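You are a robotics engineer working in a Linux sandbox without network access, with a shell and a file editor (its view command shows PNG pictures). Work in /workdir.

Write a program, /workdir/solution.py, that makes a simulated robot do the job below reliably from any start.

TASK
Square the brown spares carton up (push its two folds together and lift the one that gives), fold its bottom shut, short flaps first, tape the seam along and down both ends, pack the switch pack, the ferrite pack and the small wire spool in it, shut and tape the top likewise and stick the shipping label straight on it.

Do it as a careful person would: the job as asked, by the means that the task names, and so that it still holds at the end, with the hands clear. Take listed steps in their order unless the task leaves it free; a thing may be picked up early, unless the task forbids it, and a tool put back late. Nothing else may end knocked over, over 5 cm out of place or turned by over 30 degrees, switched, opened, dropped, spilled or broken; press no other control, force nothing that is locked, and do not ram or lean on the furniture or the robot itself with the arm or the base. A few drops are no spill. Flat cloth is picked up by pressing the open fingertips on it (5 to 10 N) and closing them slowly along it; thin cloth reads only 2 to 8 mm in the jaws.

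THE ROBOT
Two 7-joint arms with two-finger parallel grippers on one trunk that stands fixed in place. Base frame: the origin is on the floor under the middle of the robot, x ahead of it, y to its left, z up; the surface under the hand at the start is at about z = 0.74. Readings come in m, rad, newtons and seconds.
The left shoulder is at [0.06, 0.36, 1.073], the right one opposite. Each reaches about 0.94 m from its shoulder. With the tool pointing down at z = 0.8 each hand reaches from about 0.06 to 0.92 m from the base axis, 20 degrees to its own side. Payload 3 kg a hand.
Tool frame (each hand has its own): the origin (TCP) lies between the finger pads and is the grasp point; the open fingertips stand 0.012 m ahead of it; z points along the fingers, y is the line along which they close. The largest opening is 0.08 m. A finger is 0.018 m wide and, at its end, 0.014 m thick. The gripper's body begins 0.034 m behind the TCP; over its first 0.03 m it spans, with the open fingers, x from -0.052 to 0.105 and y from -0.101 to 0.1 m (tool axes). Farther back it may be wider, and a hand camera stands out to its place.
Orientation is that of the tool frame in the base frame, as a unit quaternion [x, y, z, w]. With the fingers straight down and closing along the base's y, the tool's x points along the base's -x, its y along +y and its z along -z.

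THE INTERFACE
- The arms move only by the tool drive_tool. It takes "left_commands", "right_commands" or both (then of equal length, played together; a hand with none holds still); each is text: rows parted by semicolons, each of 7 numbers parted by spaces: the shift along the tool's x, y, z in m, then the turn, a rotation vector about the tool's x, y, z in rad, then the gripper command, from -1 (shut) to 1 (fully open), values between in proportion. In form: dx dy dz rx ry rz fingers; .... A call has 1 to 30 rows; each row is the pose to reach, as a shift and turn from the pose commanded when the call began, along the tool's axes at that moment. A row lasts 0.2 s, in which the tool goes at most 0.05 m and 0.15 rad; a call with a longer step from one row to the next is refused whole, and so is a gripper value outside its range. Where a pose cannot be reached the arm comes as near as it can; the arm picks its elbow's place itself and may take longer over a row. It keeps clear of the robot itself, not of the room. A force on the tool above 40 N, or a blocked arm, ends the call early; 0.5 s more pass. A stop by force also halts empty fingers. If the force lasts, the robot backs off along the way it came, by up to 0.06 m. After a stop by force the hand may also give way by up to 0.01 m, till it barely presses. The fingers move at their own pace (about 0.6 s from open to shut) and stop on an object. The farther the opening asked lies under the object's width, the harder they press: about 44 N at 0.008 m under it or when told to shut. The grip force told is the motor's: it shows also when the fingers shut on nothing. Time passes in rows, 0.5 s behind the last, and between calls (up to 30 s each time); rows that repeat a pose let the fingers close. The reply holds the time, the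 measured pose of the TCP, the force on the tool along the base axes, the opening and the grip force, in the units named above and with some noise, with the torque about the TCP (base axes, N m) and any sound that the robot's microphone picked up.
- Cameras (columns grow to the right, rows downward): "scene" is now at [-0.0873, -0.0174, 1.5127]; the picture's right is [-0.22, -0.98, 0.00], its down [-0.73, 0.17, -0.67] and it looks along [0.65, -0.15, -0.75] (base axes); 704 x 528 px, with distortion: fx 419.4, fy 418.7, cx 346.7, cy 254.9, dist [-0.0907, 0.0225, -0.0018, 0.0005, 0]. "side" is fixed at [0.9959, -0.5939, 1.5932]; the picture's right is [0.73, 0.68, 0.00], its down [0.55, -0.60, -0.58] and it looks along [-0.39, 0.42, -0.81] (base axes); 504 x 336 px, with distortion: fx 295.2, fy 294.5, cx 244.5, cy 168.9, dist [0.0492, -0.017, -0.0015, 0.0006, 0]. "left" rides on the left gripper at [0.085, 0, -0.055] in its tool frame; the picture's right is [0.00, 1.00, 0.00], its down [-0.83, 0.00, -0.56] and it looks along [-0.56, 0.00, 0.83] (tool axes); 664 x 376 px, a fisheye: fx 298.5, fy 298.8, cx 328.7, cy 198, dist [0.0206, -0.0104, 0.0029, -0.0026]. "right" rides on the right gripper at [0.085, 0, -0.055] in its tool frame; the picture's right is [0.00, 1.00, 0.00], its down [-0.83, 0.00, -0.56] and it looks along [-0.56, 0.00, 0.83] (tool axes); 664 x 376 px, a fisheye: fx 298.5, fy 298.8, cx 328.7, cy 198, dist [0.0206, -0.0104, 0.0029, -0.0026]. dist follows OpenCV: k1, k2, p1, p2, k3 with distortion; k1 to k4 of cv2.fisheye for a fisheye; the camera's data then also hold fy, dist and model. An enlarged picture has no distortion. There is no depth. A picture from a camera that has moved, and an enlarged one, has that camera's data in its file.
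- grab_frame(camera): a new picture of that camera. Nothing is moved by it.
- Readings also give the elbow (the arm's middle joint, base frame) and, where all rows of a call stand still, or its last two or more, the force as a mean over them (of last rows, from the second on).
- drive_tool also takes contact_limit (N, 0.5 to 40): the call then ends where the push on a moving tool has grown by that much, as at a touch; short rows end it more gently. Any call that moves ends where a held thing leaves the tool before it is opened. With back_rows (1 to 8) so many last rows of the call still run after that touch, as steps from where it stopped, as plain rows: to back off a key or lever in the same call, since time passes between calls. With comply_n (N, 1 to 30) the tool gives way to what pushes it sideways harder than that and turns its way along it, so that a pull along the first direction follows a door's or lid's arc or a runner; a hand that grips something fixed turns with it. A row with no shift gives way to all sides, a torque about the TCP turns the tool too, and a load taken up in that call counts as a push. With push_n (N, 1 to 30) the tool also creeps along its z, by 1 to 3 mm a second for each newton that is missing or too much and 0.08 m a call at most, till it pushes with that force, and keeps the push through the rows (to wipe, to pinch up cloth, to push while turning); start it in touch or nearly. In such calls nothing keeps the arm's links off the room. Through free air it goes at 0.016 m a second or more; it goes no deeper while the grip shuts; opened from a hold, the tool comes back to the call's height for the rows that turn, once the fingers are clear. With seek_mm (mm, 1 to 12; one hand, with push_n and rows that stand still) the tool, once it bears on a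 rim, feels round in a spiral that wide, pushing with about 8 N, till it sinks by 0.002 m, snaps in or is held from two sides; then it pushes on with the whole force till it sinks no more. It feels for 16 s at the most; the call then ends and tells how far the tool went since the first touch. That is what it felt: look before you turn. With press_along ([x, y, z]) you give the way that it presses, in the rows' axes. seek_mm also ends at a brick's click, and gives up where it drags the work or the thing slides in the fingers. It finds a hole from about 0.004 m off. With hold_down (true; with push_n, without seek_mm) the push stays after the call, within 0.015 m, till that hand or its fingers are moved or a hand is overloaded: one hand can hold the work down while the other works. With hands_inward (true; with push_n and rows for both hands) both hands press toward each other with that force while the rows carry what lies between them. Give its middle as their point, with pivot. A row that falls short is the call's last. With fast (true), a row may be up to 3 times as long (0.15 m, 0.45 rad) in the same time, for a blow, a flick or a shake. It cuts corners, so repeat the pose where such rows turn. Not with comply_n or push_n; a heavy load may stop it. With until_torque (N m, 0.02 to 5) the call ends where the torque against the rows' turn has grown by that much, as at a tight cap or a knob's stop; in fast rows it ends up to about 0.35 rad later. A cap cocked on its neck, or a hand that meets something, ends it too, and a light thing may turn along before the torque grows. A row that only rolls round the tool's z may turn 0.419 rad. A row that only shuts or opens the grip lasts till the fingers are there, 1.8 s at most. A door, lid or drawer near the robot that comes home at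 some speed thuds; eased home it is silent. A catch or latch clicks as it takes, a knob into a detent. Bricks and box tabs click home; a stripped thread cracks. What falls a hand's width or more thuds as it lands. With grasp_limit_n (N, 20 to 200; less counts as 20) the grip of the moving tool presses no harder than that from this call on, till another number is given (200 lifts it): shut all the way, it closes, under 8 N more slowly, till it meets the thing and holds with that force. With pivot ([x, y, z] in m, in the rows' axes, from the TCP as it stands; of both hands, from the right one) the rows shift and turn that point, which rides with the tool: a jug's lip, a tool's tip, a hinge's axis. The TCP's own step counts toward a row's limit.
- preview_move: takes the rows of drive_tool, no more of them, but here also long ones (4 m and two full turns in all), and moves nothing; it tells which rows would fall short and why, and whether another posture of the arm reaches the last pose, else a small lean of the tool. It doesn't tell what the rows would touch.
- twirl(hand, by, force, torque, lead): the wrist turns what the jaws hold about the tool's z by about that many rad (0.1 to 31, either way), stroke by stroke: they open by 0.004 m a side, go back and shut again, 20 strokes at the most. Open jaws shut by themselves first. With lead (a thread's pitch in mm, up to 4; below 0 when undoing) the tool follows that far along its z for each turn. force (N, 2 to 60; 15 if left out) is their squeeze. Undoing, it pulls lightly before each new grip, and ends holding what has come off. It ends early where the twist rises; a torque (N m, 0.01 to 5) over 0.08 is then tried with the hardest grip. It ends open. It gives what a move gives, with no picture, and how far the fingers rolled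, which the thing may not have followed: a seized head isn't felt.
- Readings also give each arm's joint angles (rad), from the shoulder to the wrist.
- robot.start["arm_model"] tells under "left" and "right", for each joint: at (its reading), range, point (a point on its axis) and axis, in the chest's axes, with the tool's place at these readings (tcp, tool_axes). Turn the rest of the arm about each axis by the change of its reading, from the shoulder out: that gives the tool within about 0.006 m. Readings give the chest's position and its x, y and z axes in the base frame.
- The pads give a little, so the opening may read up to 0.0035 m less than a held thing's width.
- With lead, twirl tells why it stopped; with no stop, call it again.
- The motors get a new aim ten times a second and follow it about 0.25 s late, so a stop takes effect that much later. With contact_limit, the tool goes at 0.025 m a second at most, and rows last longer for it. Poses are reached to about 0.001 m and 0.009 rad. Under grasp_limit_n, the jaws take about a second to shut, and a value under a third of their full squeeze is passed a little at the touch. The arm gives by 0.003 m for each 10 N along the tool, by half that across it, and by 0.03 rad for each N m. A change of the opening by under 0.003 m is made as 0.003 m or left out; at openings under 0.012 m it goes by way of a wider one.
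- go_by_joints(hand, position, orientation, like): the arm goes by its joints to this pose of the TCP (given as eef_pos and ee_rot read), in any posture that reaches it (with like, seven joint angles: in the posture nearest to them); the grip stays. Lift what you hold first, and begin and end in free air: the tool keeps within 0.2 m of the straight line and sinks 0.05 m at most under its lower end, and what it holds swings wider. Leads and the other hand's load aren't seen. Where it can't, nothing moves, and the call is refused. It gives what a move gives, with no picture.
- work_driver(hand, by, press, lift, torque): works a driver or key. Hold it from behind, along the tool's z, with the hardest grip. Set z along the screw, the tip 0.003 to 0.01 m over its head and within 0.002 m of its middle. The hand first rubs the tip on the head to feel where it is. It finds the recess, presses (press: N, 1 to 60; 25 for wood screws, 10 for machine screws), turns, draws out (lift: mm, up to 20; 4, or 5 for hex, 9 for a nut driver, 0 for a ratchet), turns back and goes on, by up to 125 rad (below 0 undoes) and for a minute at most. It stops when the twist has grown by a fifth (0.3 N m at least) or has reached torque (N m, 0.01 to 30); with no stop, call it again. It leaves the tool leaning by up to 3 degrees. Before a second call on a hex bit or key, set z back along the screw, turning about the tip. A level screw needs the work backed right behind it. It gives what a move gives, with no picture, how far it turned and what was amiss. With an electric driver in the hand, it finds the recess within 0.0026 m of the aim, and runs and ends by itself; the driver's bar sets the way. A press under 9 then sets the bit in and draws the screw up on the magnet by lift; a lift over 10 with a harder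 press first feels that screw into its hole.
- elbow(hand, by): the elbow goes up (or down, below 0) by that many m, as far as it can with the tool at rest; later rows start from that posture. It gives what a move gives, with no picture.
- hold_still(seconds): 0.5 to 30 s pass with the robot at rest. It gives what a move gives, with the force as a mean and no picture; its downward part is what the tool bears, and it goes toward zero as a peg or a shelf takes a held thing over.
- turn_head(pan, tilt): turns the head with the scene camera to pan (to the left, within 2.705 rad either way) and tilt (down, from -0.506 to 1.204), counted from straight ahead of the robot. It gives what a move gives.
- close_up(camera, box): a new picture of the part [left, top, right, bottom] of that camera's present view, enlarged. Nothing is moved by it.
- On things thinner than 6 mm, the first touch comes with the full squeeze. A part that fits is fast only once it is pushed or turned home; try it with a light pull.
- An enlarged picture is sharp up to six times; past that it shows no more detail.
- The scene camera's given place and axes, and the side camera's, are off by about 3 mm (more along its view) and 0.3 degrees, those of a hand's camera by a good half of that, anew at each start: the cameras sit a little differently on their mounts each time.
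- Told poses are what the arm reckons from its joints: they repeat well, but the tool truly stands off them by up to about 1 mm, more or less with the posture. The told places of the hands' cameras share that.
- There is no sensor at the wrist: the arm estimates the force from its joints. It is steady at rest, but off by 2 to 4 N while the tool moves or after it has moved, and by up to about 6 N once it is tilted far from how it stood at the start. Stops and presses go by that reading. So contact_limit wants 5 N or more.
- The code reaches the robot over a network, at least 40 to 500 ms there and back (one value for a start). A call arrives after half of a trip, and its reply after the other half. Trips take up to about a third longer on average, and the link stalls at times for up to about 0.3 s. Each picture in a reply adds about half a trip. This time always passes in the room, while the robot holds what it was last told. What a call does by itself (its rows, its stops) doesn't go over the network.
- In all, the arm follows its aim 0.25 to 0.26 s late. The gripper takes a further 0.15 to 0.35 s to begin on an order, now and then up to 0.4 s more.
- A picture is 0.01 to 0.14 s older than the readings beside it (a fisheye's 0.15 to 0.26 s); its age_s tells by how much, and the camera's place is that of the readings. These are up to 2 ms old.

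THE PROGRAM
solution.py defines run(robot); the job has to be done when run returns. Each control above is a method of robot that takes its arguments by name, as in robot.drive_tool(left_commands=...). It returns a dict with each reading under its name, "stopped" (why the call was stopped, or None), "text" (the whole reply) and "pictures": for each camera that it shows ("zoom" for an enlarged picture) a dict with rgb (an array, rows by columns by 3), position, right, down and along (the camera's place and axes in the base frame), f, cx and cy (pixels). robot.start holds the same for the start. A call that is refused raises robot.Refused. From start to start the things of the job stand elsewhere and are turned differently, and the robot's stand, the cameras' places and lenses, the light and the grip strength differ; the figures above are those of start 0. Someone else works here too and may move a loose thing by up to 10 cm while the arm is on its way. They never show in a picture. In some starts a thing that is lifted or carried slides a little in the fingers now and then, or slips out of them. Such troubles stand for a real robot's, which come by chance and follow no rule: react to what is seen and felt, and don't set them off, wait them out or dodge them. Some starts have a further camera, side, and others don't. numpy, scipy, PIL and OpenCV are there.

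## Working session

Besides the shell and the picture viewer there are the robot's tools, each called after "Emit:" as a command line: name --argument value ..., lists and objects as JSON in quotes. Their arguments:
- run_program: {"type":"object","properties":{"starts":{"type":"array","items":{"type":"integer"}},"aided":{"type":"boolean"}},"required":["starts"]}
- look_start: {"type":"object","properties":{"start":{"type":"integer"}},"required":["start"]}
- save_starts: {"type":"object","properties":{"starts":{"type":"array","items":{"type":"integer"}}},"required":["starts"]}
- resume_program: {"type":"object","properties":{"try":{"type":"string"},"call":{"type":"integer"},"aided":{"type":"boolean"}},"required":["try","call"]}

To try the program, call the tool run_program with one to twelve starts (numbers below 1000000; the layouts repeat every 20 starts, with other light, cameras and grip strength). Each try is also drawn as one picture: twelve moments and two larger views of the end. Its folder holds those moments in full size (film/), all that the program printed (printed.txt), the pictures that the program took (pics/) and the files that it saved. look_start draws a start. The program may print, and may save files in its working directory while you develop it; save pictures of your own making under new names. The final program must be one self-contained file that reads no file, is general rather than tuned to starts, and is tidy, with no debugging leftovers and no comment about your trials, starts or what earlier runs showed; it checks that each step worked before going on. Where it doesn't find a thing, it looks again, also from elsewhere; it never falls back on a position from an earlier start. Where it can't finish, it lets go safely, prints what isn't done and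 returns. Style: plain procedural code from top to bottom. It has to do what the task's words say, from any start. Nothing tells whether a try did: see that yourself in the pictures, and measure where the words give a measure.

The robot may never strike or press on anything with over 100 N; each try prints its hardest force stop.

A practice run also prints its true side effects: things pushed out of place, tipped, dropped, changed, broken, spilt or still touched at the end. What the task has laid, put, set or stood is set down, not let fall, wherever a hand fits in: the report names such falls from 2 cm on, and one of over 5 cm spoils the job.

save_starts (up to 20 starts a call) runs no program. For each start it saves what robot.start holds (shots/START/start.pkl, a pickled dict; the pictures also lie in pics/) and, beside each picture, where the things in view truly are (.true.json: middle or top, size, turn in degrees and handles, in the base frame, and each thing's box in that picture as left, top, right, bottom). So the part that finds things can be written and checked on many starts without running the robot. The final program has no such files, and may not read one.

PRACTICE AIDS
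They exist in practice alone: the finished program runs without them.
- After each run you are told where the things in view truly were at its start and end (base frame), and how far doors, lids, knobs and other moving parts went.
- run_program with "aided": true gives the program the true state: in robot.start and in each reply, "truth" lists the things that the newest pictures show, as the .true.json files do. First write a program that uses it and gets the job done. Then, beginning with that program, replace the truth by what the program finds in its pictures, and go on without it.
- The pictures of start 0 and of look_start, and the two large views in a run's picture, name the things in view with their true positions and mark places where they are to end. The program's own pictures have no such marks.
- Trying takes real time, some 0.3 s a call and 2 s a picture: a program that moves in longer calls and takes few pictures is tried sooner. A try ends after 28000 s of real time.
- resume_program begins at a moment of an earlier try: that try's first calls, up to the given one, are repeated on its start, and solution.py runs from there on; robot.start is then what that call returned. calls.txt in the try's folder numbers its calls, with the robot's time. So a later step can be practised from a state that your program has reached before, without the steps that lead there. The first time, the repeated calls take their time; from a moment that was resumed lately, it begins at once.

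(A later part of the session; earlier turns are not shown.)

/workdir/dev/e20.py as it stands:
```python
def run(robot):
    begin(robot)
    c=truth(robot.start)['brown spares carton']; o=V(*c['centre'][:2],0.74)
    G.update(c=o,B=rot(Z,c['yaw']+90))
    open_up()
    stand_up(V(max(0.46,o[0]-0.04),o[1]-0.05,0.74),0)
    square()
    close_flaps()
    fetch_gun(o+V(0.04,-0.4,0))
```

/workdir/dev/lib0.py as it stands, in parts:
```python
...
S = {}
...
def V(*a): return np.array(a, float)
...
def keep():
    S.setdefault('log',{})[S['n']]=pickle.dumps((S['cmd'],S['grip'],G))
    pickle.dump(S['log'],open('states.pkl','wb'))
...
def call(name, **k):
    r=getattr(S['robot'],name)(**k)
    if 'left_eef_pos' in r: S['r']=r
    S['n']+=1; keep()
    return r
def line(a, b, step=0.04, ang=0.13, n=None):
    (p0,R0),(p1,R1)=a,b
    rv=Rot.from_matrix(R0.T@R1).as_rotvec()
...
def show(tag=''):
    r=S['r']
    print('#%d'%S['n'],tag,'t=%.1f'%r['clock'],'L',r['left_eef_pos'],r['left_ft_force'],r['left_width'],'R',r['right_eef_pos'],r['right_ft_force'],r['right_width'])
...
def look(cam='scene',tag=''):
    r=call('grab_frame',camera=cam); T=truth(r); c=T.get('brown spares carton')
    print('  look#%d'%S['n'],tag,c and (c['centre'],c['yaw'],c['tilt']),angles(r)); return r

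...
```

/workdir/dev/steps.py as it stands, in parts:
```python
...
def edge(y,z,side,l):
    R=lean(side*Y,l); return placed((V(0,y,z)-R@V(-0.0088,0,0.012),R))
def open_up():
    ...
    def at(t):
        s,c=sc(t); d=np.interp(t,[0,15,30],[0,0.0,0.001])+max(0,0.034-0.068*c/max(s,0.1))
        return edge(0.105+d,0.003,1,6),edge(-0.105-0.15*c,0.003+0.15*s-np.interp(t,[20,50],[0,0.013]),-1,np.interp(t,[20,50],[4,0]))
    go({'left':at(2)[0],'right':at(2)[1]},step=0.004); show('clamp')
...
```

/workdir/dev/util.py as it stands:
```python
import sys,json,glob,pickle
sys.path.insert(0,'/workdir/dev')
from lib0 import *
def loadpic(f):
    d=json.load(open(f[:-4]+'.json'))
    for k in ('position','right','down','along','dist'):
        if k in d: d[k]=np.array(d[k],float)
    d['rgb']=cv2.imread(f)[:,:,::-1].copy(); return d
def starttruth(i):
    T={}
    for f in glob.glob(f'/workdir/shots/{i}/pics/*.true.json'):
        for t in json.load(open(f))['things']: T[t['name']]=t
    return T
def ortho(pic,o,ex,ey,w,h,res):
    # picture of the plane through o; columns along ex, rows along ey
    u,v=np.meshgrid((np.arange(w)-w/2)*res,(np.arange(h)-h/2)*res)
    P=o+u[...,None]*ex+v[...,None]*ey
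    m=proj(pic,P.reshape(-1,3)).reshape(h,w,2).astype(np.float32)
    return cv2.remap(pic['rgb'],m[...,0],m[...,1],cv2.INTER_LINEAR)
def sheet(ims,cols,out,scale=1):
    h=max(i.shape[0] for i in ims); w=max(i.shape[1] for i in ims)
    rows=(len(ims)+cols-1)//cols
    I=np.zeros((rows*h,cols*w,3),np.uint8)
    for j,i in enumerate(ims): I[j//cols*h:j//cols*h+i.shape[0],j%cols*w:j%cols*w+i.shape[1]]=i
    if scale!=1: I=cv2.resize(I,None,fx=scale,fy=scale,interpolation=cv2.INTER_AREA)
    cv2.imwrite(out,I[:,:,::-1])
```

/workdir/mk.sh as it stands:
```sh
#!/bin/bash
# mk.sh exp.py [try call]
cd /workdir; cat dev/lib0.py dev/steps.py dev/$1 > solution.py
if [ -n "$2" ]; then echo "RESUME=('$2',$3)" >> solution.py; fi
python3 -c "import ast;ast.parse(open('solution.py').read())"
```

Emit:
run_program --starts '[16]' --aided true

```text
start 16: the program crashed; ended at 17 s after 10 calls; force stops 1, the hardest at 46 N; side effects: spares carton back is still touched; spares carton left is still touched; picture: runs/033_start16/film.png
truly, at the start (base frame, m): brown spares carton middle [0.479, -0.062, 0.742], turned -93.0 degrees; switch pack middle [0.417, 0.214, 0.757], turned -89.0 degrees; brown spares carton inside top [0.44, -0.06, 0.818], turned -93.0 degrees; ferrite pack middle [0.513, 0.177, 0.756], turned -108.0 degrees; small wire spool middle [0.454, 0.323, 0.756], turned 88.0 degrees; shipping label middle [0.605, 0.289, 0.815], turned -95.0 degrees; label feeder middle [0.638, 0.286, 0.777], turned -95.0 degrees; carton leaflet middle [0.88, -0.137, 0.873], turned -86.0 degrees; brown spares carton front top flap middle [0.563, -0.066, 0.742], turned to 0.0 degrees (shut 90.0, open 0.0); brown spares carton left top flap middle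 [0.561, -0.031, 0.748], turned to 0.0 degrees (shut 90.0, open 0.0); brown spares carton back top flap middle [0.555, -0.216, 0.751], turned to 0.0 degrees (shut 90.0, open 0.0); brown spares carton left wall middle [0.481, -0.027, 0.748], turned to 2.0 degrees (shut 90.0, open 0.0); brown spares carton back wall middle [0.472, -0.211, 0.751], turned to 178.0 degrees (shut 90.0, open 0.0); brown spares carton left bottom flap middle [0.401, -0.022, 0.748], turned to 0.0 degrees (shut 90.0, open 0.0); brown spares carton front bottom flap middle [0.396, -0.057, 0.742], turned to 0.0 degrees (shut 90.0, open 0.0); brown spares carton back bottom flap middle [0.388, -0.207, 0.751], turned to 0.0 degrees (shut 90.0, open 0.0)
truly, at the end (base frame, m): brown spares carton middle [0.478, -0.059, 0.742], turned -94.0 degrees; switch pack middle [0.417, 0.214, 0.757], turned -89.0 degrees; brown spares carton inside top [0.439, -0.056, 0.818], turned -94.0 degrees; ferrite pack middle [0.513, 0.177, 0.756], turned -108.0 degrees; small wire spool middle [0.454, 0.323, 0.756], turned 88.0 degrees; shipping label middle [0.605, 0.289, 0.815], turned -95.0 degrees; brown spares carton left wall middle [0.484, 0.015, 0.81], turned to 60.4 degrees (shut 90.0, open 0.0); brown spares carton right wall middle [0.466, -0.208, 0.808], turned to 60.4 degrees (shut 90.0, open 0.0); brown spares carton left bottom flap middle [0.404, 0.021, 0.81], turned to 0.0 degrees (shut 90.0, open 0.0); brown spares carton left top flap middle [0.564, 0.009, 0.81], turned to 0.0 degrees (shut 90.0, open 0.0); brown spares carton right top flap middle [0.546, -0.214, 0.808], turned to -0.0 degrees (shut 90.0, open 0.0); brown spares carton back wall middle [0.472, -0.133, 0.876], turned to 119.6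 degrees (shut 90.0, open 0.0); brown spares carton right bottom flap middle [0.387, -0.201, 0.808], turned to -0.0 degrees (shut 90.0, open 0.0); brown spares carton back top flap middle [0.556, -0.14, 0.876], turned to 0.0 degrees (shut 90.0, open 0.0); brown spares carton front bottom flap middle [0.395, -0.053, 0.742], turned to 0.0 degrees (shut 90.0, open 0.0); brown spares carton front top flap middle [0.562, -0.066, 0.742], turned to 0.0 degrees (shut 90.0, open 0.0)
truly, parts that move: brown spares carton front top flap turns from 90 (shut) to 0 (open) degrees: 0 at the start, 0 to 0 on the way, 0 at the end; brown spares carton left top flap turns from 90 (shut) to 0 (open) degrees: 0 at the start, 0 to 0 on the way, 0 at the end; brown spares carton back top flap turns from 90 (shut) to 0 (open) degrees: 0 at the start, 0 to 0 on the way, 0 at the end; brown spares carton left wall turns from 90 (shut) to 0 (open) degrees: 2 at the start, 2 to 60.4 on the way, 60.4 at the end; brown spares carton back wall turns from 90 (shut) to 0 (open) degrees: 178 at the start, 119.6 to 178 on the way, 119.6 at the end; brown spares carton left bottom flap turns from 90 (shut) to 0 (open) degrees: 0 at the start, 0 to 0 on the way, 0 at the end; brown spares carton front bottom flap turns from 90 (shut) to 0 (open) degrees: 0 at the start, 0 to 0 on the way, 0 at the end; brown spares carton back bottom flap turns from 90 (shut) to 0 (open) degrees: 0 at the start, 0 to 0 on the way, 0 at the end
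#3 clamp t=7.5 L [0.4864, 0.058, 0.7535] [1.1, 13.6, 0.0] 0.0 R [0.465, -0.3299, 0.7597] [1.0, -12.4, 1.0] 0.0
#4 30.0 t=12.1 L [0.4856, 0.0588, 0.7534] [1.6, 15.3, -1.4] 0.0 R [0.4672, -0.3105, 0.8284] [0.2, -16.7, 6.4] 0.0
  look#5  ([0.479, -0.061, 0.742], -93.0, 0) bb=0 bt=0 bw=151 fb=0 ft=0 lb=0 lt=0 lw=29 rb=-0
#6 60 t=15.2 L [0.4857, 0.0617, 0.7533] [-0.4, 21.5, -0.2] 0.0 R [0.4705, -0.2573, 0.8826] [-3.4, -25.5, 26.6] 0.0
  look#7  ([0.479, -0.06, 0.742], -93.0, 0) bb=0 bt=0 bw=122 fb=0 ft=0 lb=0 lt=0 lw=58 rb=-0
   >> ['stopped in row 3 (right hand): the force on the tool passed its limit at 46 N (the readings are from after the stop); the commanded pose is now the measured one']
#8 93 t=16.7 L [0.4871, 0.0626, 0.7547] [1.0, 4.0, 1.4] 0.0 R [0.4713, -0.2526, 0.886] [1.0, -3.6, 1.3] 0.0
  look#9  ([0.478, -0.059, 0.742], -94.0, 0) bb=0 bt=0 bw=120 fb=0 ft=0 lb=0 lt=0 lw=60 rb=-0
Traceback (most recent call last):
  File "solution.py", line 266, in run
    open_up()
    ~~~~~~~^^
  File "solution.py", line 185, in open_up
    play({'left':[at(t)[0] for t in A],'right':[at(t)[1] for t in A]}); show(A[-1]); look()
    ~~~~^^^^^^^^^^^^^^^^^^^^^^^^^^^^^^^^^^^^^^^^^^^^^^^^^^^^^^^^^^^^^^
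  File "solution.py", line 49, in play
    r=call('drive_tool',**args,**k)
  File "solution.py", line 29, in call
    r=getattr(S['robot'],name)(**k)
Refused: row 1 steps farther than a row can; nothing moved
```

```bash
cd /workdir; python3 - <<'E'
s=open('dev/steps.py').read()
s=s.replace("d=np.interp(t,[0,15,30],[0,0.0,0.001])+max(0,0.034-0.068*c/max(s,0.1))","d=np.interp(t,[10,40],[0,0.003])+max(0,0.034-0.068*c/max(s,0.1))")
s=s.replace("edge(-0.105-0.15*c,0.003+0.15*s-np.interp(t,[20,50],[0,0.013]),-1,np.interp(t,[20,50],[4,0]))","edge(-0.105-0.15*c-np.interp(t,[10,40],[0,0.002]),0.003+0.15*s,-1,4)")
open('dev/steps.py','w').write(s)
s=open('dev/lib0.py').read()
s=s.replace("""            keep()
            return r
    for h in paths:""","""            keep()
            if 'contact_limit' not in k and not S.get('lenient'): show('STOP'); look(); raise SystemExit
            return r
    for h in paths:""")
open('dev/lib0.py','w').write(s)
E
./mk.sh e20.py
```

```text
(no output)
```

Emit:
run_program --starts '[16]' --aided true

```text
start 16: the program ran to its end; ended at 114 s after 57 calls; force stops 1, the hardest at 42 N; side effects: spares carton is still touched; spares carton back bottom is still touched; spares carton front bottom is still touched; picture: runs/034_start16/film.png
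truly, at the start (base frame, m): brown spares carton middle [0.479, -0.062, 0.742], turned -93.0 degrees; switch pack middle [0.417, 0.214, 0.757], turned -89.0 degrees; brown spares carton inside top [0.44, -0.06, 0.818], turned -93.0 degrees; ferrite pack middle [0.513, 0.177, 0.756], turned -108.0 degrees; small wire spool middle [0.454, 0.323, 0.756], turned 88.0 degrees; shipping label middle [0.605, 0.289, 0.815], turned -95.0 degrees; label feeder middle [0.638, 0.286, 0.777], turned -95.0 degrees; carton leaflet middle [0.88, -0.137, 0.873], turned -86.0 degrees; brown spares carton front top flap middle [0.563, -0.066, 0.742], turned to 0.0 degrees (shut 90.0, open 0.0); brown spares carton left top flap middle [0.561, -0.031, 0.748], turned to 0.0 degrees (shut 90.0, open 0.0); brown spares carton back top flap middle [0.555, -0.216, 0.751], turned to 0.0 degrees (shut 90.0, open 0.0); brown spares carton left wall middle [0.481, -0.027, 0.748], turned to 2.0 degrees (shut 90.0, open 0.0); brown spares carton back wall middle [0.472, -0.211, 0.751], turned to 178.0 degrees (shut 90.0, open 0.0); brown spares carton left bottom flap middle [0.401, -0.022, 0.748], turned to 0.0 degrees (shut 90.0, open 0.0); brown spares carton front bottom flap middle [0.396, -0.057, 0.742], turned to 0.0 degrees (shut 90.0, open 0.0); brown spares carton back bottom flap middle [0.388, -0.207, 0.751], turned to 0.0 degrees (shut 90.0, open 0.0)
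truly, at the end (base frame, m): brown spares carton middle [0.475, -0.211, 0.924], turned 4.0 degrees; switch pack middle [0.417, 0.214, 0.757], turned -89.0 degrees; brown spares carton inside top [0.468, -0.125, 0.933], turned 4.0 degrees; ferrite pack middle [0.513, 0.177, 0.756], turned -108.0 degrees; small wire spool middle [0.454, 0.323, 0.756], turned 88.0 degrees; shipping label middle [0.605, 0.289, 0.815], turned -95.0 degrees; brown spares carton back bottom flap middle [0.462, -0.04, 0.947], turned to 4.2 degrees (shut 90.0, open 0.0); brown spares carton front bottom flap middle [0.472, -0.194, 1.005], turned to -20.0 degrees (shut 90.0, open 0.0); brown spares carton back wall middle [0.466, -0.068, 0.868], turned to 90.3 degrees (shut 90.0, open 0.0); brown spares carton left bottom flap middle [0.385, -0.122, 0.956], turned to 49.7 degrees (shut 90.0, open 0.0); brown spares carton right bottom flap middle [0.548, -0.11, 0.958], turned to 54.4 degrees (shut 90.0, open 0.0); brown spares carton right wall middle [0.582, -0.131, 0.899], turned to 89.7 degrees (shut 90.0, open 0.0); brown spares carton front top flap middle [0.479, -0.24, 0.846], turned to 0.7 degrees (shut 90.0, open 0.0); brown spares carton left wall middle [0.359, -0.148, 0.894], turned to 89.7 degrees (shut 90.0, open 0.0); brown spares carton back top flap middle [0.47, -0.097, 0.79], turned to -1.3 degrees (shut 90.0, open 0.0); brown spares carton right top flap middle [0.585, -0.159, 0.824], turned to 0.7 degrees (shut 90.0, open 0.0)
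truly, parts that move: brown spares carton front top flap turns from 90 (shut) to 0 (open) degrees: 0 at the start, -5 to 2.5 on the way, 0.7 at the end; brown spares carton left top flap turns from 90 (shut) to 0 (open) degrees: 0 at the start, -1.4 to 0 on the way, -1.3 at the end; brown spares carton back top flap turns from 90 (shut) to 0 (open) degrees: 0 at the start, -1.5 to 3.4 on the way, -1.3 at the end; brown spares carton left wall turns from 90 (shut) to 0 (open) degrees: 2 at the start, 2 to 135 on the way, 89.7 at the end; brown spares carton back wall turns from 90 (shut) to 0 (open) degrees: 178 at the start, 45 to 178 on the way, 90.3 at the end; brown spares carton left bottom flap turns from 90 (shut) to 0 (open) degrees: 0 at the start, 0 to 89.4 on the way, 49.7 at the end; brown spares carton front bottom flap turns from 90 (shut) to 0 (open) degrees: 0 at the start, -45.8 to 0.2 on the way, -20 at the end; brown spares carton back bottom flap turns from 90 (shut) to 0 (open) degrees: 0 at the start, -44.5 to 38.2 on the way, 4.2 at the end
794] torque [-0.15, -0.05, 0.0] gripF 0.2
#30  t=58.1 L [0.4353, -0.0644, 0.9678] [3.2, -1.2, 0.6] 0.0034 R [0.485, -0.1597, 0.9631] [0.0, -0.8, -0.4] 0.0034
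  look#31  ([0.401, -0.16, 0.861], 0.0, 90) bb=0 bt=-0 bw=142 fb=0 ft=1 lb=0 lt=-1 lw=38 rt=1 rw=38
#32 (40, 137) t=64.8 L [0.3212, -0.0195, 0.9541] [10.1, 0.3, 4.7] 0.0034 R [0.5986, -0.1992, 0.9502] [-5.9, 1.5, 4.5] 0.0034
  look#33  ([0.514, -0.165, 0.861], 1.0, 90) bb=-40 bw=45 fb=-40 ft=-0 lb=0 lt=-1 lw=135 rb=-0 rt=1 rw=135
#34 (44, 90) t=70.2 L [0.3745, 0.0071, 0.9513] [4.2, 1.6, 1.4] 0.0034 R [0.5447, -0.2281, 0.9476] [0.6, -1.7, 2.9] 0.0034
  look#35  ([0.46, -0.189, 0.861], 0.0, 90) bb=-44 bt=1 bw=90 fb=-44 ft=0 lb=0 lw=90 rb=-0 rt=1 rw=90
  look#38  ([0.46, -0.189, 0.861], 0.0, 90) bb=-36 bt=1 bw=90 fb=-36 ft=-0 lb=0 lt=-1 lw=90 rb=-0 rw=90
#41 short t=83.9 L [0.3993, -0.1122, 0.9206] [-0.1, 0.4, 3.3] 0.0 R [0.5183, -0.11, 0.9189] [2.9, 0.0, 3.9] 0.0
  look#42  ([0.462, -0.19, 0.861], 0.0, 90) bb=-36 bt=1 bw=93 fb=-36 ft=-0 lb=89 lt=-1 lw=87 rb=89 rt=1
  look#44  ([0.462, -0.191, 0.861], 1.0, 90) bb=-36 bt=1 bw=93 fb=-36 ft=0 lb=46 lt=-1 lw=87 rb=46 rw=87
#48 hold t=96.0 L [0.4094, 0.0876, 1.0367] [0.6, 1.9, -0.6] 0.08 R [0.4955, -0.1544, 0.9074] [-0.6, -2.4, 18.6] 0.0601
  look#49  ([0.463, -0.183, 0.861], 0.0, 90) bb=-36 bt=3 bw=93 fb=-44 ft=-4 lb=86 lt=-1 lw=87 rt=1
   q left [-1.358, 0.211, 2.004, 2.616, 1.117, 0.403, -1.962] torque [-0.5, 0.17, -0.03] gripF 0.0
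   >> ['left hand out of reach, approached as far as the arm can: row 15 (row 15: the arm would meet the other arm; short by 0.006 m and 0.0 rad)']
#51 left flap t=102.0 L [0.4193, -0.0296, 0.9706] [1.6, 5.6, -0.3] 0.08 R [0.4956, -0.155, 0.9067] [0.1, -2.2, 15.3] 0.0601
   >> ['left hand out of reach, approached as far as the arm can: row 8 (row 8: the arm would meet the other arm; short by 0.004 m and 0.0 rad)']
#52  t=104.4 L [0.4203, -0.0444, 0.9514] [0.8, 4.7, 3.9] 0.08 R [0.4956, -0.1551, 0.9064] [-0.2, -2.8, 14.5] 0.0601
  look#53  ([0.463, -0.183, 0.861], 0.0, 90) bb=38 bt=1 bw=93 fb=-46 ft=-5 lb=87 lt=-1 lw=87
   !! right off by 0.0055
   >> ['stopped in row 16 (left hand): the force on the tool passed its limit at 42 N (the readings are from after the stop); the commanded pose is now the measured one']
#56 STOP t=113.7 L [0.425, -0.0286, 0.9456] [0.9, 6.3, -2.8] 0.08 R [0.5033, -0.2088, 0.9723] [1.4, -2.1, 3.9] 0.04
  look#57  ([0.475, -0.211, 0.924], 5.0, 111) bb=4 bt=-1 bw=90 fb=-20 ft=1 lb=50 lw=90 rb=54 rt=1 rw=90
```

```bash
cd /workdir; head -c 2600 runs/034_start16/printed.txt
```

```text
#3 clamp t=7.5 L [0.486, 0.0578, 0.7538] [1.3, 13.2, -0.6] 0.0 R [0.4652, -0.3301, 0.7597] [2.2, -11.8, -0.6] 0.0
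#4 30.0 t=12.1 L [0.4861, 0.0582, 0.7535] [1.7, 10.9, -2.2] 0.0 R [0.4661, -0.3098, 0.8312] [1.0, -10.7, 3.9] 0.0
  look#5  ([0.48, -0.062, 0.742], -93.0, 0) bb=0 bt=0 bw=150 fb=0 ft=0 lb=0 lt=0 lw=30 rb=-0
#6 60 t=15.2 L [0.4869, 0.0598, 0.7551] [0.6, 12.8, 2.6] 0.0 R [0.4691, -0.2557, 0.8858] [2.3, -9.4, 3.0] 0.0
  look#7  ([0.48, -0.064, 0.742], -93.0, 0) bb=0 bt=0 bw=119 fb=0 ft=0 lb=0 lt=0 lw=61 rb=-0
#8 93 t=18.4 L [0.4874, 0.0943, 0.7537] [0.5, 3.3, -1.9] 0.0 R [0.4728, -0.171, 0.9046] [2.0, -4.3, 1.4] 0.0
  look#9  ([0.478, -0.078, 0.742], -93.0, 0) bb=0 bt=0 bw=80 fb=0 ft=0 lb=0 lt=0 lw=100 rb=-0 rw=100
#10 58 t=20.9 L [0.4853, 0.0576, 0.7542] [1.1, 6.5, -1.6] 0.0 R [0.4699, -0.2603, 0.8867] [0.5, -7.6, 13.0] 0.0
  look#11  ([0.478, -0.07, 0.742], -93.0, 0) bb=0 bt=0 bw=118 fb=0 ft=0 lb=0 lt=0 lw=62 rb=-0
  look#14  ([0.479, -0.068, 0.742], -93.0, 0) bb=0 bt=0 bw=141 fb=0 ft=0 lb=0 lt=0 lw=39 rb=-0
   q left [-0.087, 0.695, 1.103, 2.538, -2.599, 1.061, 1.154] torque [-0.25, 0.13, -0.18] gripF 0.1
#19  t=38.0 L [0.3945, -0.0952, 0.9197] [2.2, -1.4, -0.4] 0.0034 R [0.4499, -0.4999, 1.0497] [1.5, 0.0, 0.5] 0.0
  look#20  ([0.449, -0.048, 0.802], -93.0, 32) bb=-3 bt=-0 bw=154 fb=0 ft=2 lb=0 lt=-1 lw=26 rb=-0 rw=26
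#21  t=41.0 L [0.4444, -0.0657, 1.0392] [1.0, 1.7, -3.0] 0.0034 R [0.4501, -0.5, 1.0497] [1.2, -0.6, 0.1] 0.0
  look#22  ([0.346, -0.032, 0.929], -93.0, 88) bb=-2 bt=-0 bw=139 fb=0 ft=1 lb=0 lt=-1 lw=41 rb=-0 rw=41
#25  t=48.6 L [0.4349, -0.0647, 0.9678] [2.6, -1.2, 0.6] 0.0034 R [0.4499, -0.4998, 1.0498] [1.3, -1.3, 1.3] 0.0
  look#26  ([0.403, -0.164, 0.861], 0.0, 90) bb=0 bt=-1 bw=140 fb=0 ft=1 lb=0 lt=-1 lw=40 rt=1 rw=40
pinch radius 0.06079999999999999
   q left [-1.161, -0.215, 2.04, 2.34, -0.553, 0.428, 1.389] torque [0.0, 0.23, 0.08] gripF 25.8
   q right [0.171, 0.047, 0.236, 2.272, 0.106, 1.072, -2.794] torque [-0.15, -0.05, 0.0] gripF 0.2
#30  t=58.1 L [0.4353, -0.0644, 0.9678] [3.2, -1.2, 0.6] 0.0034 R [0.485, -0.1597, 0.9631] [0.0, -0.8, -0.4] 0.0034
  look#31  ([0.401, -0.16, 0.861], 0.0, 90) bb=0 bt=-0 bw=142 fb=0 ft=1 lb=0 lt=-1 lw=38 rt=1 rw=38
#32 (40, 137) t=64.8 L [0.3212, -0.0195, 0.9541] [10.1, 0.3, 4.7] 0.0034 R [0.5986, -0.1992, 0.9502] [-5.9, 1.5, 4.5] 0.0034
  look#33  ([0.514, -0.165, 0.861], 1.0, 90) bb=-40 bw=45 fb=-40 ft=-0 lb=0 lt=-1 lw=135 rb=-0 rt=1 rw=135
#34 (44, 90) t=70.2 L [0.3745, 0.0071, 0.9513] [4.2, 1.6, 1.4] 0.0034 R [0.5447, -0.2281, 0.9476] [0.6, -1.7, 2.9] 0.0034
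  look#35  ([0.46, 
```

View /workdir/runs/034_start16/film.png

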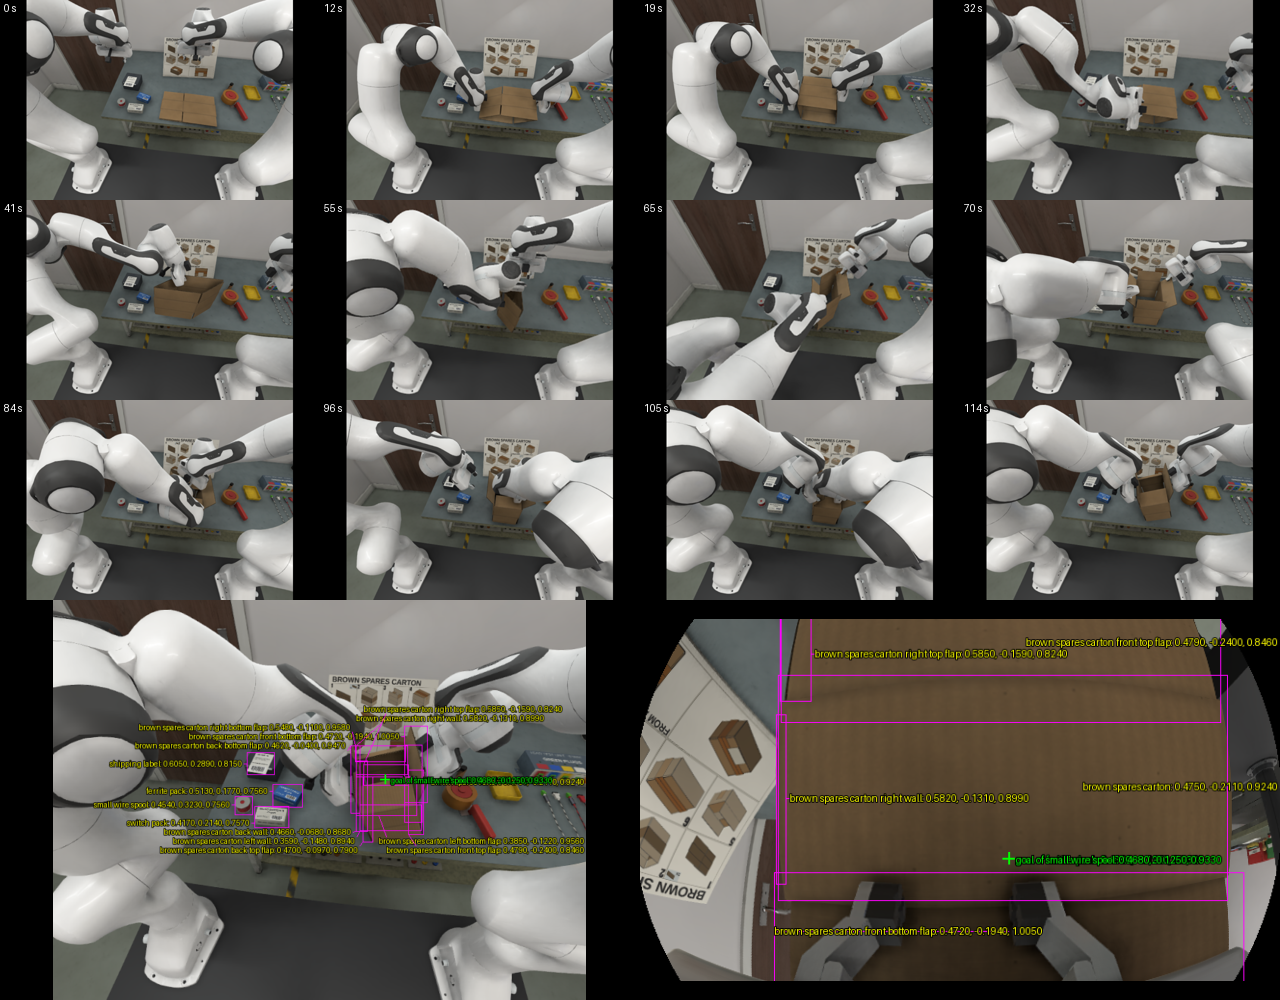

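```bash
cd /workdir; cat dev/kin.py; sed -n 48,53p runs/034_start16/calls.txt | cut -c1-200; python3 - <<'E'
import pickle,numpy as np
np.set_printoptions(precision=3,suppress=True,linewidth=150)
s=pickle.load(open('shots/16/start.pkl','rb'))
for h in ('left','right'):
    m=s['arm_model'][h]; print(h,m.keys() if isinstance(m,dict) else m)
    for j in m['joints']: print(j)
print(s['chest position'],s['chest axes'])
for i in range(20):
    s=pickle.load(open(f'shots/{i}/start.pkl','rb')); print(i,s['chest position'],s['left_eef_pos'],s['right_eef_pos'],s['head pan, tilt'],list(s['pictures']))
E
```

```text
from util import *
AM=pickle.load(open('/workdir/shots/0/start.pkl','rb'))['arm_model']
def fk(h,q):
    m=AM[h]; R=np.eye(3); t=V(0,0,1.073); pts=[]; ax=[]
    for p,a,q0,qi in zip(m['point'],m['axis'],m['at'],q):
        p=np.array(p); a=unit(a); pts.append(R@p+t); ax.append(R@a)
        Ri=cv2.Rodrigues(a*(qi-q0))[0]
        t=t+R@(p-Ri@p); R=R@Ri
    return R@np.array(m['tcp'])+t, R@np.array(m['tool_axes']).T, np.array(pts), np.array(ax)
def ik(h,p,R,q,iters=80,null=0.05):
    rg=np.array(AM[h]['range']); q=np.array(q,float); mid=rg.mean(1); half=(rg[:,1]-rg[:,0])/2
    for i in range(iters):
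        P,Q,pts,ax=fk(h,q)
        e=np.r_[p-P,0.3*cv2.Rodrigues(R@Q.T)[0].ravel()]
        J=np.r_[np.cross(ax,P-pts).T,0.3*ax.T]
        Ji=J.T@np.linalg.inv(J@J.T+1e-4*np.eye(6))
        u=(q-mid)/half
        dq=Ji@e+(np.eye(7)-Ji@J)@(-null*4*u**5 if i<iters-8 else 0*u)
        dq*=min(1,0.25/max(1e-9,abs(dq).max()))
        q=np.clip(q+dq,rg[:,0],rg[:,1])
    return q,np.linalg.norm(e),np.minimum(q-rg[:,0],rg[:,1]-q)
48 96.0 s drive_tool
49 96.2 s grab_frame
50 98.3 s drive_tool
51 102.0 s drive_tool
52 104.4 s drive_tool
53 104.6 s grab_frame
left dict_keys(['at', 'range', 'point', 'axis', 'slides', 'tcp', 'tool_axes'])Traceback (most recent call last):
  File "<stdin>", line 6, in <module>
KeyError: 'joints'
```

View /workdir/runs/034_start16/film/10_105s.png

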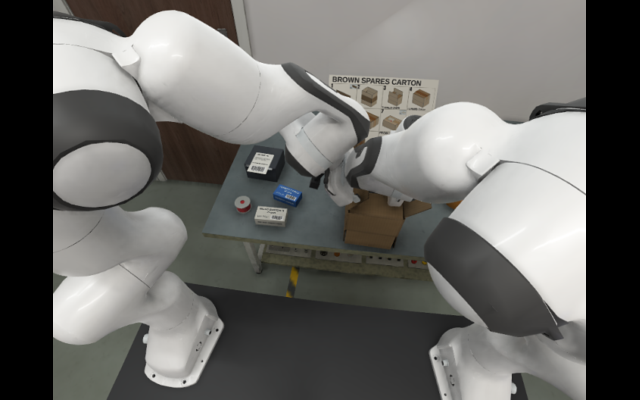

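```bash
cd /workdir; cat > dev/caps.py <<'E'
from util import *
import itertools
DH=[(0,0.333,0),(0,0,-1),(0,0.316,1),(0.0825,0,1),(-0.0825,0.384,-1),(0,0,1),(0.088,0,1)]
SG=V(-1,1,-1,-1,-1,-1,-1); OF=V(0,0,0,0,0,np.pi,-np.pi/4)
RG=np.array([[-2.86,2.86],[-1.73,1.73],[-2.86,2.86],[0.10,3.04],[-2.86,2.86],[-0.58,3.12],[-3.65,2.08]])
TOOL=np.eye(4)
def frames(h,q):
    T=np.eye(4); T[:3,3]=(0.06,0.36 if h=='left' else -0.36,0.74); out=[]
    for (a,d,al),t in zip(DH,SG*q+OF):
        ca,sa=(1,0) if al==0 else (0,al); c,s=np.cos(t),np.sin(t)
        T=T@np.array([[c,-s,0,a],[s*ca,c*ca,-sa,-d*sa],[s*sa,c*sa,ca,d*ca],[0,0,0,1]]); out.append(T)
    out.append(T@TOOL); return out
def ik(h,p,R,q,iters=40,null=0.0):
    q=np.array(q,float); mid=RG.mean(1); half=(RG[:,1]-RG[:,0])/2
    for i in range(iters):
        F=frames(h,q); P=F[7][:3,3]
        e=np.r_[p-P,0.3*cv2.Rodrigues(R@F[7][:3,:3].T)[0].ravel()]
        if np.linalg.norm(e)<2e-4 and i>0 and (null==0 or i>=iters-8): break
        ax=np.array([f[:3,2] for f in F[:7]])*SG[:,None]; pts=np.array([f[:3,3] for f in F[:7]])
        J=np.r_[np.cross(ax,P-pts).T,0.3*ax.T]; u=(q-mid)/half
        w=1/(1+np.maximum(0,np.abs(u)-0.8)**2*2000); Ji=(w[:,None]*J.T)@np.linalg.inv(J@(w[:,None]*J.T)+1e-5*np.eye(6))
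        dq=Ji@e
        if null and i<iters-8: dq+=(np.eye(7)-Ji@J)@(-null*4*u**3)
        dq*=min(1,0.3/max(1e-9,abs(dq).max())); q=np.clip(q+dq,RG[:,0],RG[:,1])
    return q,np.linalg.norm(e)
CAP=[('l2',1,(0,0,-.06),(0,0,.06),.06),('l3',2,(0,0,-.22),(0,0,-.07),.06),('l4',3,(0,0,-.06),(0,0,.06),.06),
 ('l5a',4,(0,0,-.31),(0,0,-.21),.06),('l5b',4,(0,.08,-.2),(0,.08,-.06),.028),('l5c',4,(0,.04,0),(0,.08,0),.048),('l6',5,(0,0,-.03),(0,0,.012),.048),('l7',6,(0,0,-.04),(0,0,.07),.044),
 ('body',7,(0,-.08,-.06),(0,.08,-.06),.025),('body2',7,(0,-.07,-.085),(0,.07,-.085),.028),('bbox',7,(-.036,0,-.064),(-.036,0,-.072),.019),('cam',7,(.094,-.006,-.07),(.094,.006,-.07),.016),('bar',7,(.03,0,-.1),(.08,0,-.073),.01),
 ('fing',7,(0,0,.003),(0,0,-.035),.012)]
def caps(h,q):
    F=frames(h,q); return [(n,(F[i]@np.r_[a,1])[:3],(F[i]@np.r_[b,1])[:3],r) for n,i,a,b,r in CAP]
def cloud(h,q):
    P=[];r=[];n=[]
    for name,a,b,rad in caps(h,q):
        k=max(2,int(np.linalg.norm(b-a)/0.015)+1); P+=list(np.linspace(a,b,k)); r+=[rad]*k; n+=[name]*k
    return np.array(P),np.array(r),n
def clear(ql,qr):
    a,ra,na=cloud('left',ql); b,rb,nb=cloud('right',qr)
    D=np.linalg.norm(a[:,None]-b[None],axis=2)-ra[:,None]-rb[None]; i,j=np.unravel_index(D.argmin(),D.shape)
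    return D[i,j],na[i],nb[j]
def _fit():
    global TOOL
    s=pickle.load(open('/workdir/shots/0/start.pkl','rb')); T=np.eye(4); T[:3,3]=s['left_eef_pos']; T[:3,:3]=Rot.from_quat(s['left_ee_rot']).as_matrix()
    TOOL=np.linalg.inv(frames('left',np.array(s['left_joint angles']))[6])@T
_fit()
if __name__=='__main__':
    print(TOOL)
    for h,q in (('left',[-0.087, 0.695, 1.103, 2.538, -2.599, 1.061, 1.154]),('left',[-1.161, -0.215, 2.04, 2.34, -0.553, 0.428, 1.389]),('right',[0.171, 0.047, 0.236, 2.272, 0.106, 1.072, -2.794])):
        print(frames(h,np.array(q))[7][:3].round(3))
E
cd dev; python3 caps.py; python3 - <<'E'
import pickle,numpy as np
for i in range(20):
    s=pickle.load(open(f'../shots/{i}/start.pkl','rb')); print(i,s['chest position'],s['left_eef_pos'],s['right_eef_pos'],s['head pan, tilt'],len(s['pictures']))
E
```

```text
[[-0.7069  0.7073 -0.0009  0.0001]
 [-0.7073 -0.7069  0.0008 -0.0003]
 [-0.0001  0.0012  1.      0.2068]
 [ 0.      0.      0.      1.    ]]
[[ 0.456  0.573  0.681  0.324]
 [ 0.844 -0.034 -0.536 -0.092]
 [-0.284  0.819 -0.499  0.844]]
[[-0.864  0.007  0.503  0.435]
 [ 0.006  1.    -0.003 -0.064]
 [-0.503  0.    -0.864  0.968]]
[[ 0.965  0.001 -0.263  0.485]
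 [ 0.002 -1.     0.002 -0.561]
 [-0.263 -0.002 -0.965  0.963]]
0 [-0.0, -0.0001, 1.073] [0.5713, 0.1143, 0.9961] [0.5364, -0.3293, 0.9773] [-0.223, 0.841] 4
1 [-0.0, 0.0, 1.0731] [0.4067, 0.0565, 1.0512] [0.5601, -0.3769, 0.9781] [-0.23, 0.923] 4
2 [-0.0, 0.0001, 1.073] [0.4787, 0.2673, 1.0524] [0.5522, -0.2632, 1.0242] [-0.037, 0.801] 4
3 [0.0001, 0.0001, 1.0729] [0.6274, 0.1532, 1.025] [0.5529, -0.3727, 0.9838] [-0.161, 0.953] 4
4 [-0.0001, 0.0003, 1.073] [0.4776, 0.253, 1.0654] [0.5987, -0.1605, 1.0048] [-0.005, 0.836] 4
5 [0.0, -0.0, 1.0729] [0.6197, 0.1933, 1.0107] [0.5428, -0.2034, 1.0541] [-0.009, 0.789] 4
6 [-0.0001, 0.0, 1.073] [0.6061, 0.2694, 1.0707] [0.4421, -0.2672, 0.9889] [-0.147, 0.782] 4
7 [-0.0001, 0.0, 1.073] [0.4598, 0.3695, 0.9826] [0.6105, -0.1509, 1.0352] [0.319, 0.929] 4
8 [0.0, 0.0, 1.073] [0.5187, 0.2923, 1.0793] [0.5466, -0.1458, 1.0783] [0.175, 0.909] 4
9 [-0.0001, -0.0, 1.0731] [0.4962, 0.212, 0.9851] [0.4845, -0.1692, 1.0451] [0.037, 0.84] 4
10 [-0.0, -0.0, 1.0728] [0.6392, 0.2242, 0.9907] [0.5955, -0.2408, 0.9889] [0.01, 0.799] 4
11 [-0.0, 0.0, 1.0731] [0.5782, 0.1977, 1.056] [0.4731, -0.2201, 1.0772] [0.017, 0.887] 4
12 [-0.0, 0.0, 1.0731] [0.5624, 0.2756, 1.031] [0.5852, -0.2566, 1.0042] [0.054, 0.796] 4
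13 [0.0, -0.0001, 1.073] [0.5828, 0.3444, 1.0556] [0.6376, -0.1557, 1.0362] [0.185, 0.787] 4
14 [-0.0001, 0.0001, 1.073] [0.5131, 0.278, 1.0447] [0.5905, -0.194, 1.0804] [0.101, 0.796] 4
15 [0.0, -0.0001, 1.0729] [0.5621, 0.3923, 1.0031] [0.5164, -0.1194, 1.0412] [0.054, 0.85] 4
16 [0.0002, -0.0, 1.0732] [0.5671, 0.3336, 1.0249] [0.6572, -0.1207, 1.0135] [0.12, 0.871] 4
17 [0.0001, 0.0, 1.0728] [0.6138, 0.283, 0.9891] [0.5936, -0.2909, 0.9922] [0.023, 0.808] 4
18 [-0.0001, -0.0001, 1.0729] [0.528, 0.1603, 1.0157] [0.4494, -0.3317, 1.0704] [-0.133, 0.831] 4
19 [-0.0, 0.0001, 1.0731] [0.5224, 0.1586, 1.023] [0.5105, -0.2742, 1.0172] [0.003, 0.922] 4
```

```bash
cd /workdir/dev; python3 - <<'E'
s=open('caps.py').read()
s=s.replace("SG=V(-1,1,-1,-1,-1,-1,-1); OF=V(0,0,0,0,0,np.pi,-np.pi/4)","SGS={'left':V(-1,1,-1,-1,-1,-1,-1),'right':V(1,1,1,-1,1,-1,1)}; OFS={'left':V(0,0,0,0,0,np.pi,-np.pi/4),'right':V(0,0,0,0,0,np.pi,np.pi/4)}")
s=s.replace("zip(DH,SG*q+OF)","zip(DH,SGS[h]*q+OFS[h])").replace("*SG[:,None]","*SGS[h][:,None]")
s=s.replace("    out.append(T@TOOL); return out","    out.append(T@TOOL[h]); return out").replace("TOOL=np.eye(4)\n","TOOL={}\n")
a=s.index("def _fit"); b=s.index("_fit()\n")
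s=s[:a]+'''def _fit():
    s=pickle.load(open('/workdir/shots/0/start.pkl','rb'))
    for h in ('left','right'):
        T=np.eye(4); T[:3,3]=s[h+'_eef_pos']; T[:3,:3]=Rot.from_quat(s[h+'_ee_rot']).as_matrix(); TOOL[h]=np.eye(4)
        TOOL[h]=np.linalg.inv(frames(h,np.array(s[h+'_joint angles']))[6])@T
    print(s['arm_model']['left']['range'],s['arm_model']['right']['range']) if __name__=='__main__' else 0
'''+s[s.index("_fit()\nif"):]
open('caps.py','w').write(s)
E
python3 caps.py; python3 - <<'E'
import pickle,numpy as np
np.set_printoptions(precision=3,suppress=True,linewidth=150)
s=pickle.load(open('../shots/16/start.pkl','rb'))
for h in ('left','right'): print(np.array(s['arm_model'][h]['axis']),s[h+'_joint angles'])
E
```

```text
[[-2.86234, 2.86234], [-1.72788, 1.72788], [-2.86234, 2.86234], [0.10472, 3.03687], [-2.86234, 2.86234], [-0.57596, 3.12414], [-3.64774, 2.07694]] [[-2.86234, 2.86234], [-1.72788, 1.72788], [-2.86234, 2.86234], [0.10472, 3.03687], [-2.86234, 2.86234], [-0.57596, 3.12414], [-3.64774, 2.07694]]
{'left': array([[-0.7069,  0.7073, -0.0009,  0.0001],
       [-0.7073, -0.7069,  0.0008, -0.0003],
       [-0.0001,  0.0012,  1.    ,  0.2068],
       [ 0.    ,  0.    ,  0.    ,  1.    ]]), 'right': array([[-0.7056, -0.7086,  0.0002,  0.0001],
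       [ 0.7086, -0.7056,  0.0009, -0.0002],
       [-0.0004,  0.0008,  1.    ,  0.2071],
       [ 0.    ,  0.    ,  0.    ,  1.    ]])}
[[ 0.456  0.573  0.681  0.324]
 [ 0.844 -0.034 -0.536 -0.092]
 [-0.284  0.819 -0.499  0.844]]
[[-0.864  0.007  0.503  0.435]
 [ 0.006  1.    -0.003 -0.064]
 [-0.503  0.    -0.864  0.968]]
[[ 0.965  0.    -0.263  0.485]
 [ 0.    -1.     0.    -0.16 ]
 [-0.263 -0.    -0.965  0.963]]
[[ 0.     0.    -1.   ]
 [ 0.021  1.     0.   ]
 [ 0.065 -0.001 -0.998]
 [ 0.052  0.999  0.002]
 [-0.803  0.04   0.594]
 [ 0.05   0.999 -0.   ]
 [-0.001  0.     1.   ]] [0.021, -0.065, 0.031, 2.272, 0.003, 0.934, 0.051]
[[ 0.     0.     1.   ]
 [-0.303  0.953  0.   ]
 [ 0.317  0.101  0.943]
 [-0.376  0.926  0.027]
 [ 0.794  0.338 -0.506]
 [-0.392  0.92  -0.001]
 [-0.    -0.002 -1.   ]] [0.307, 0.339, 0.082, 1.763, -0.033, 1.042, 0.401]
```

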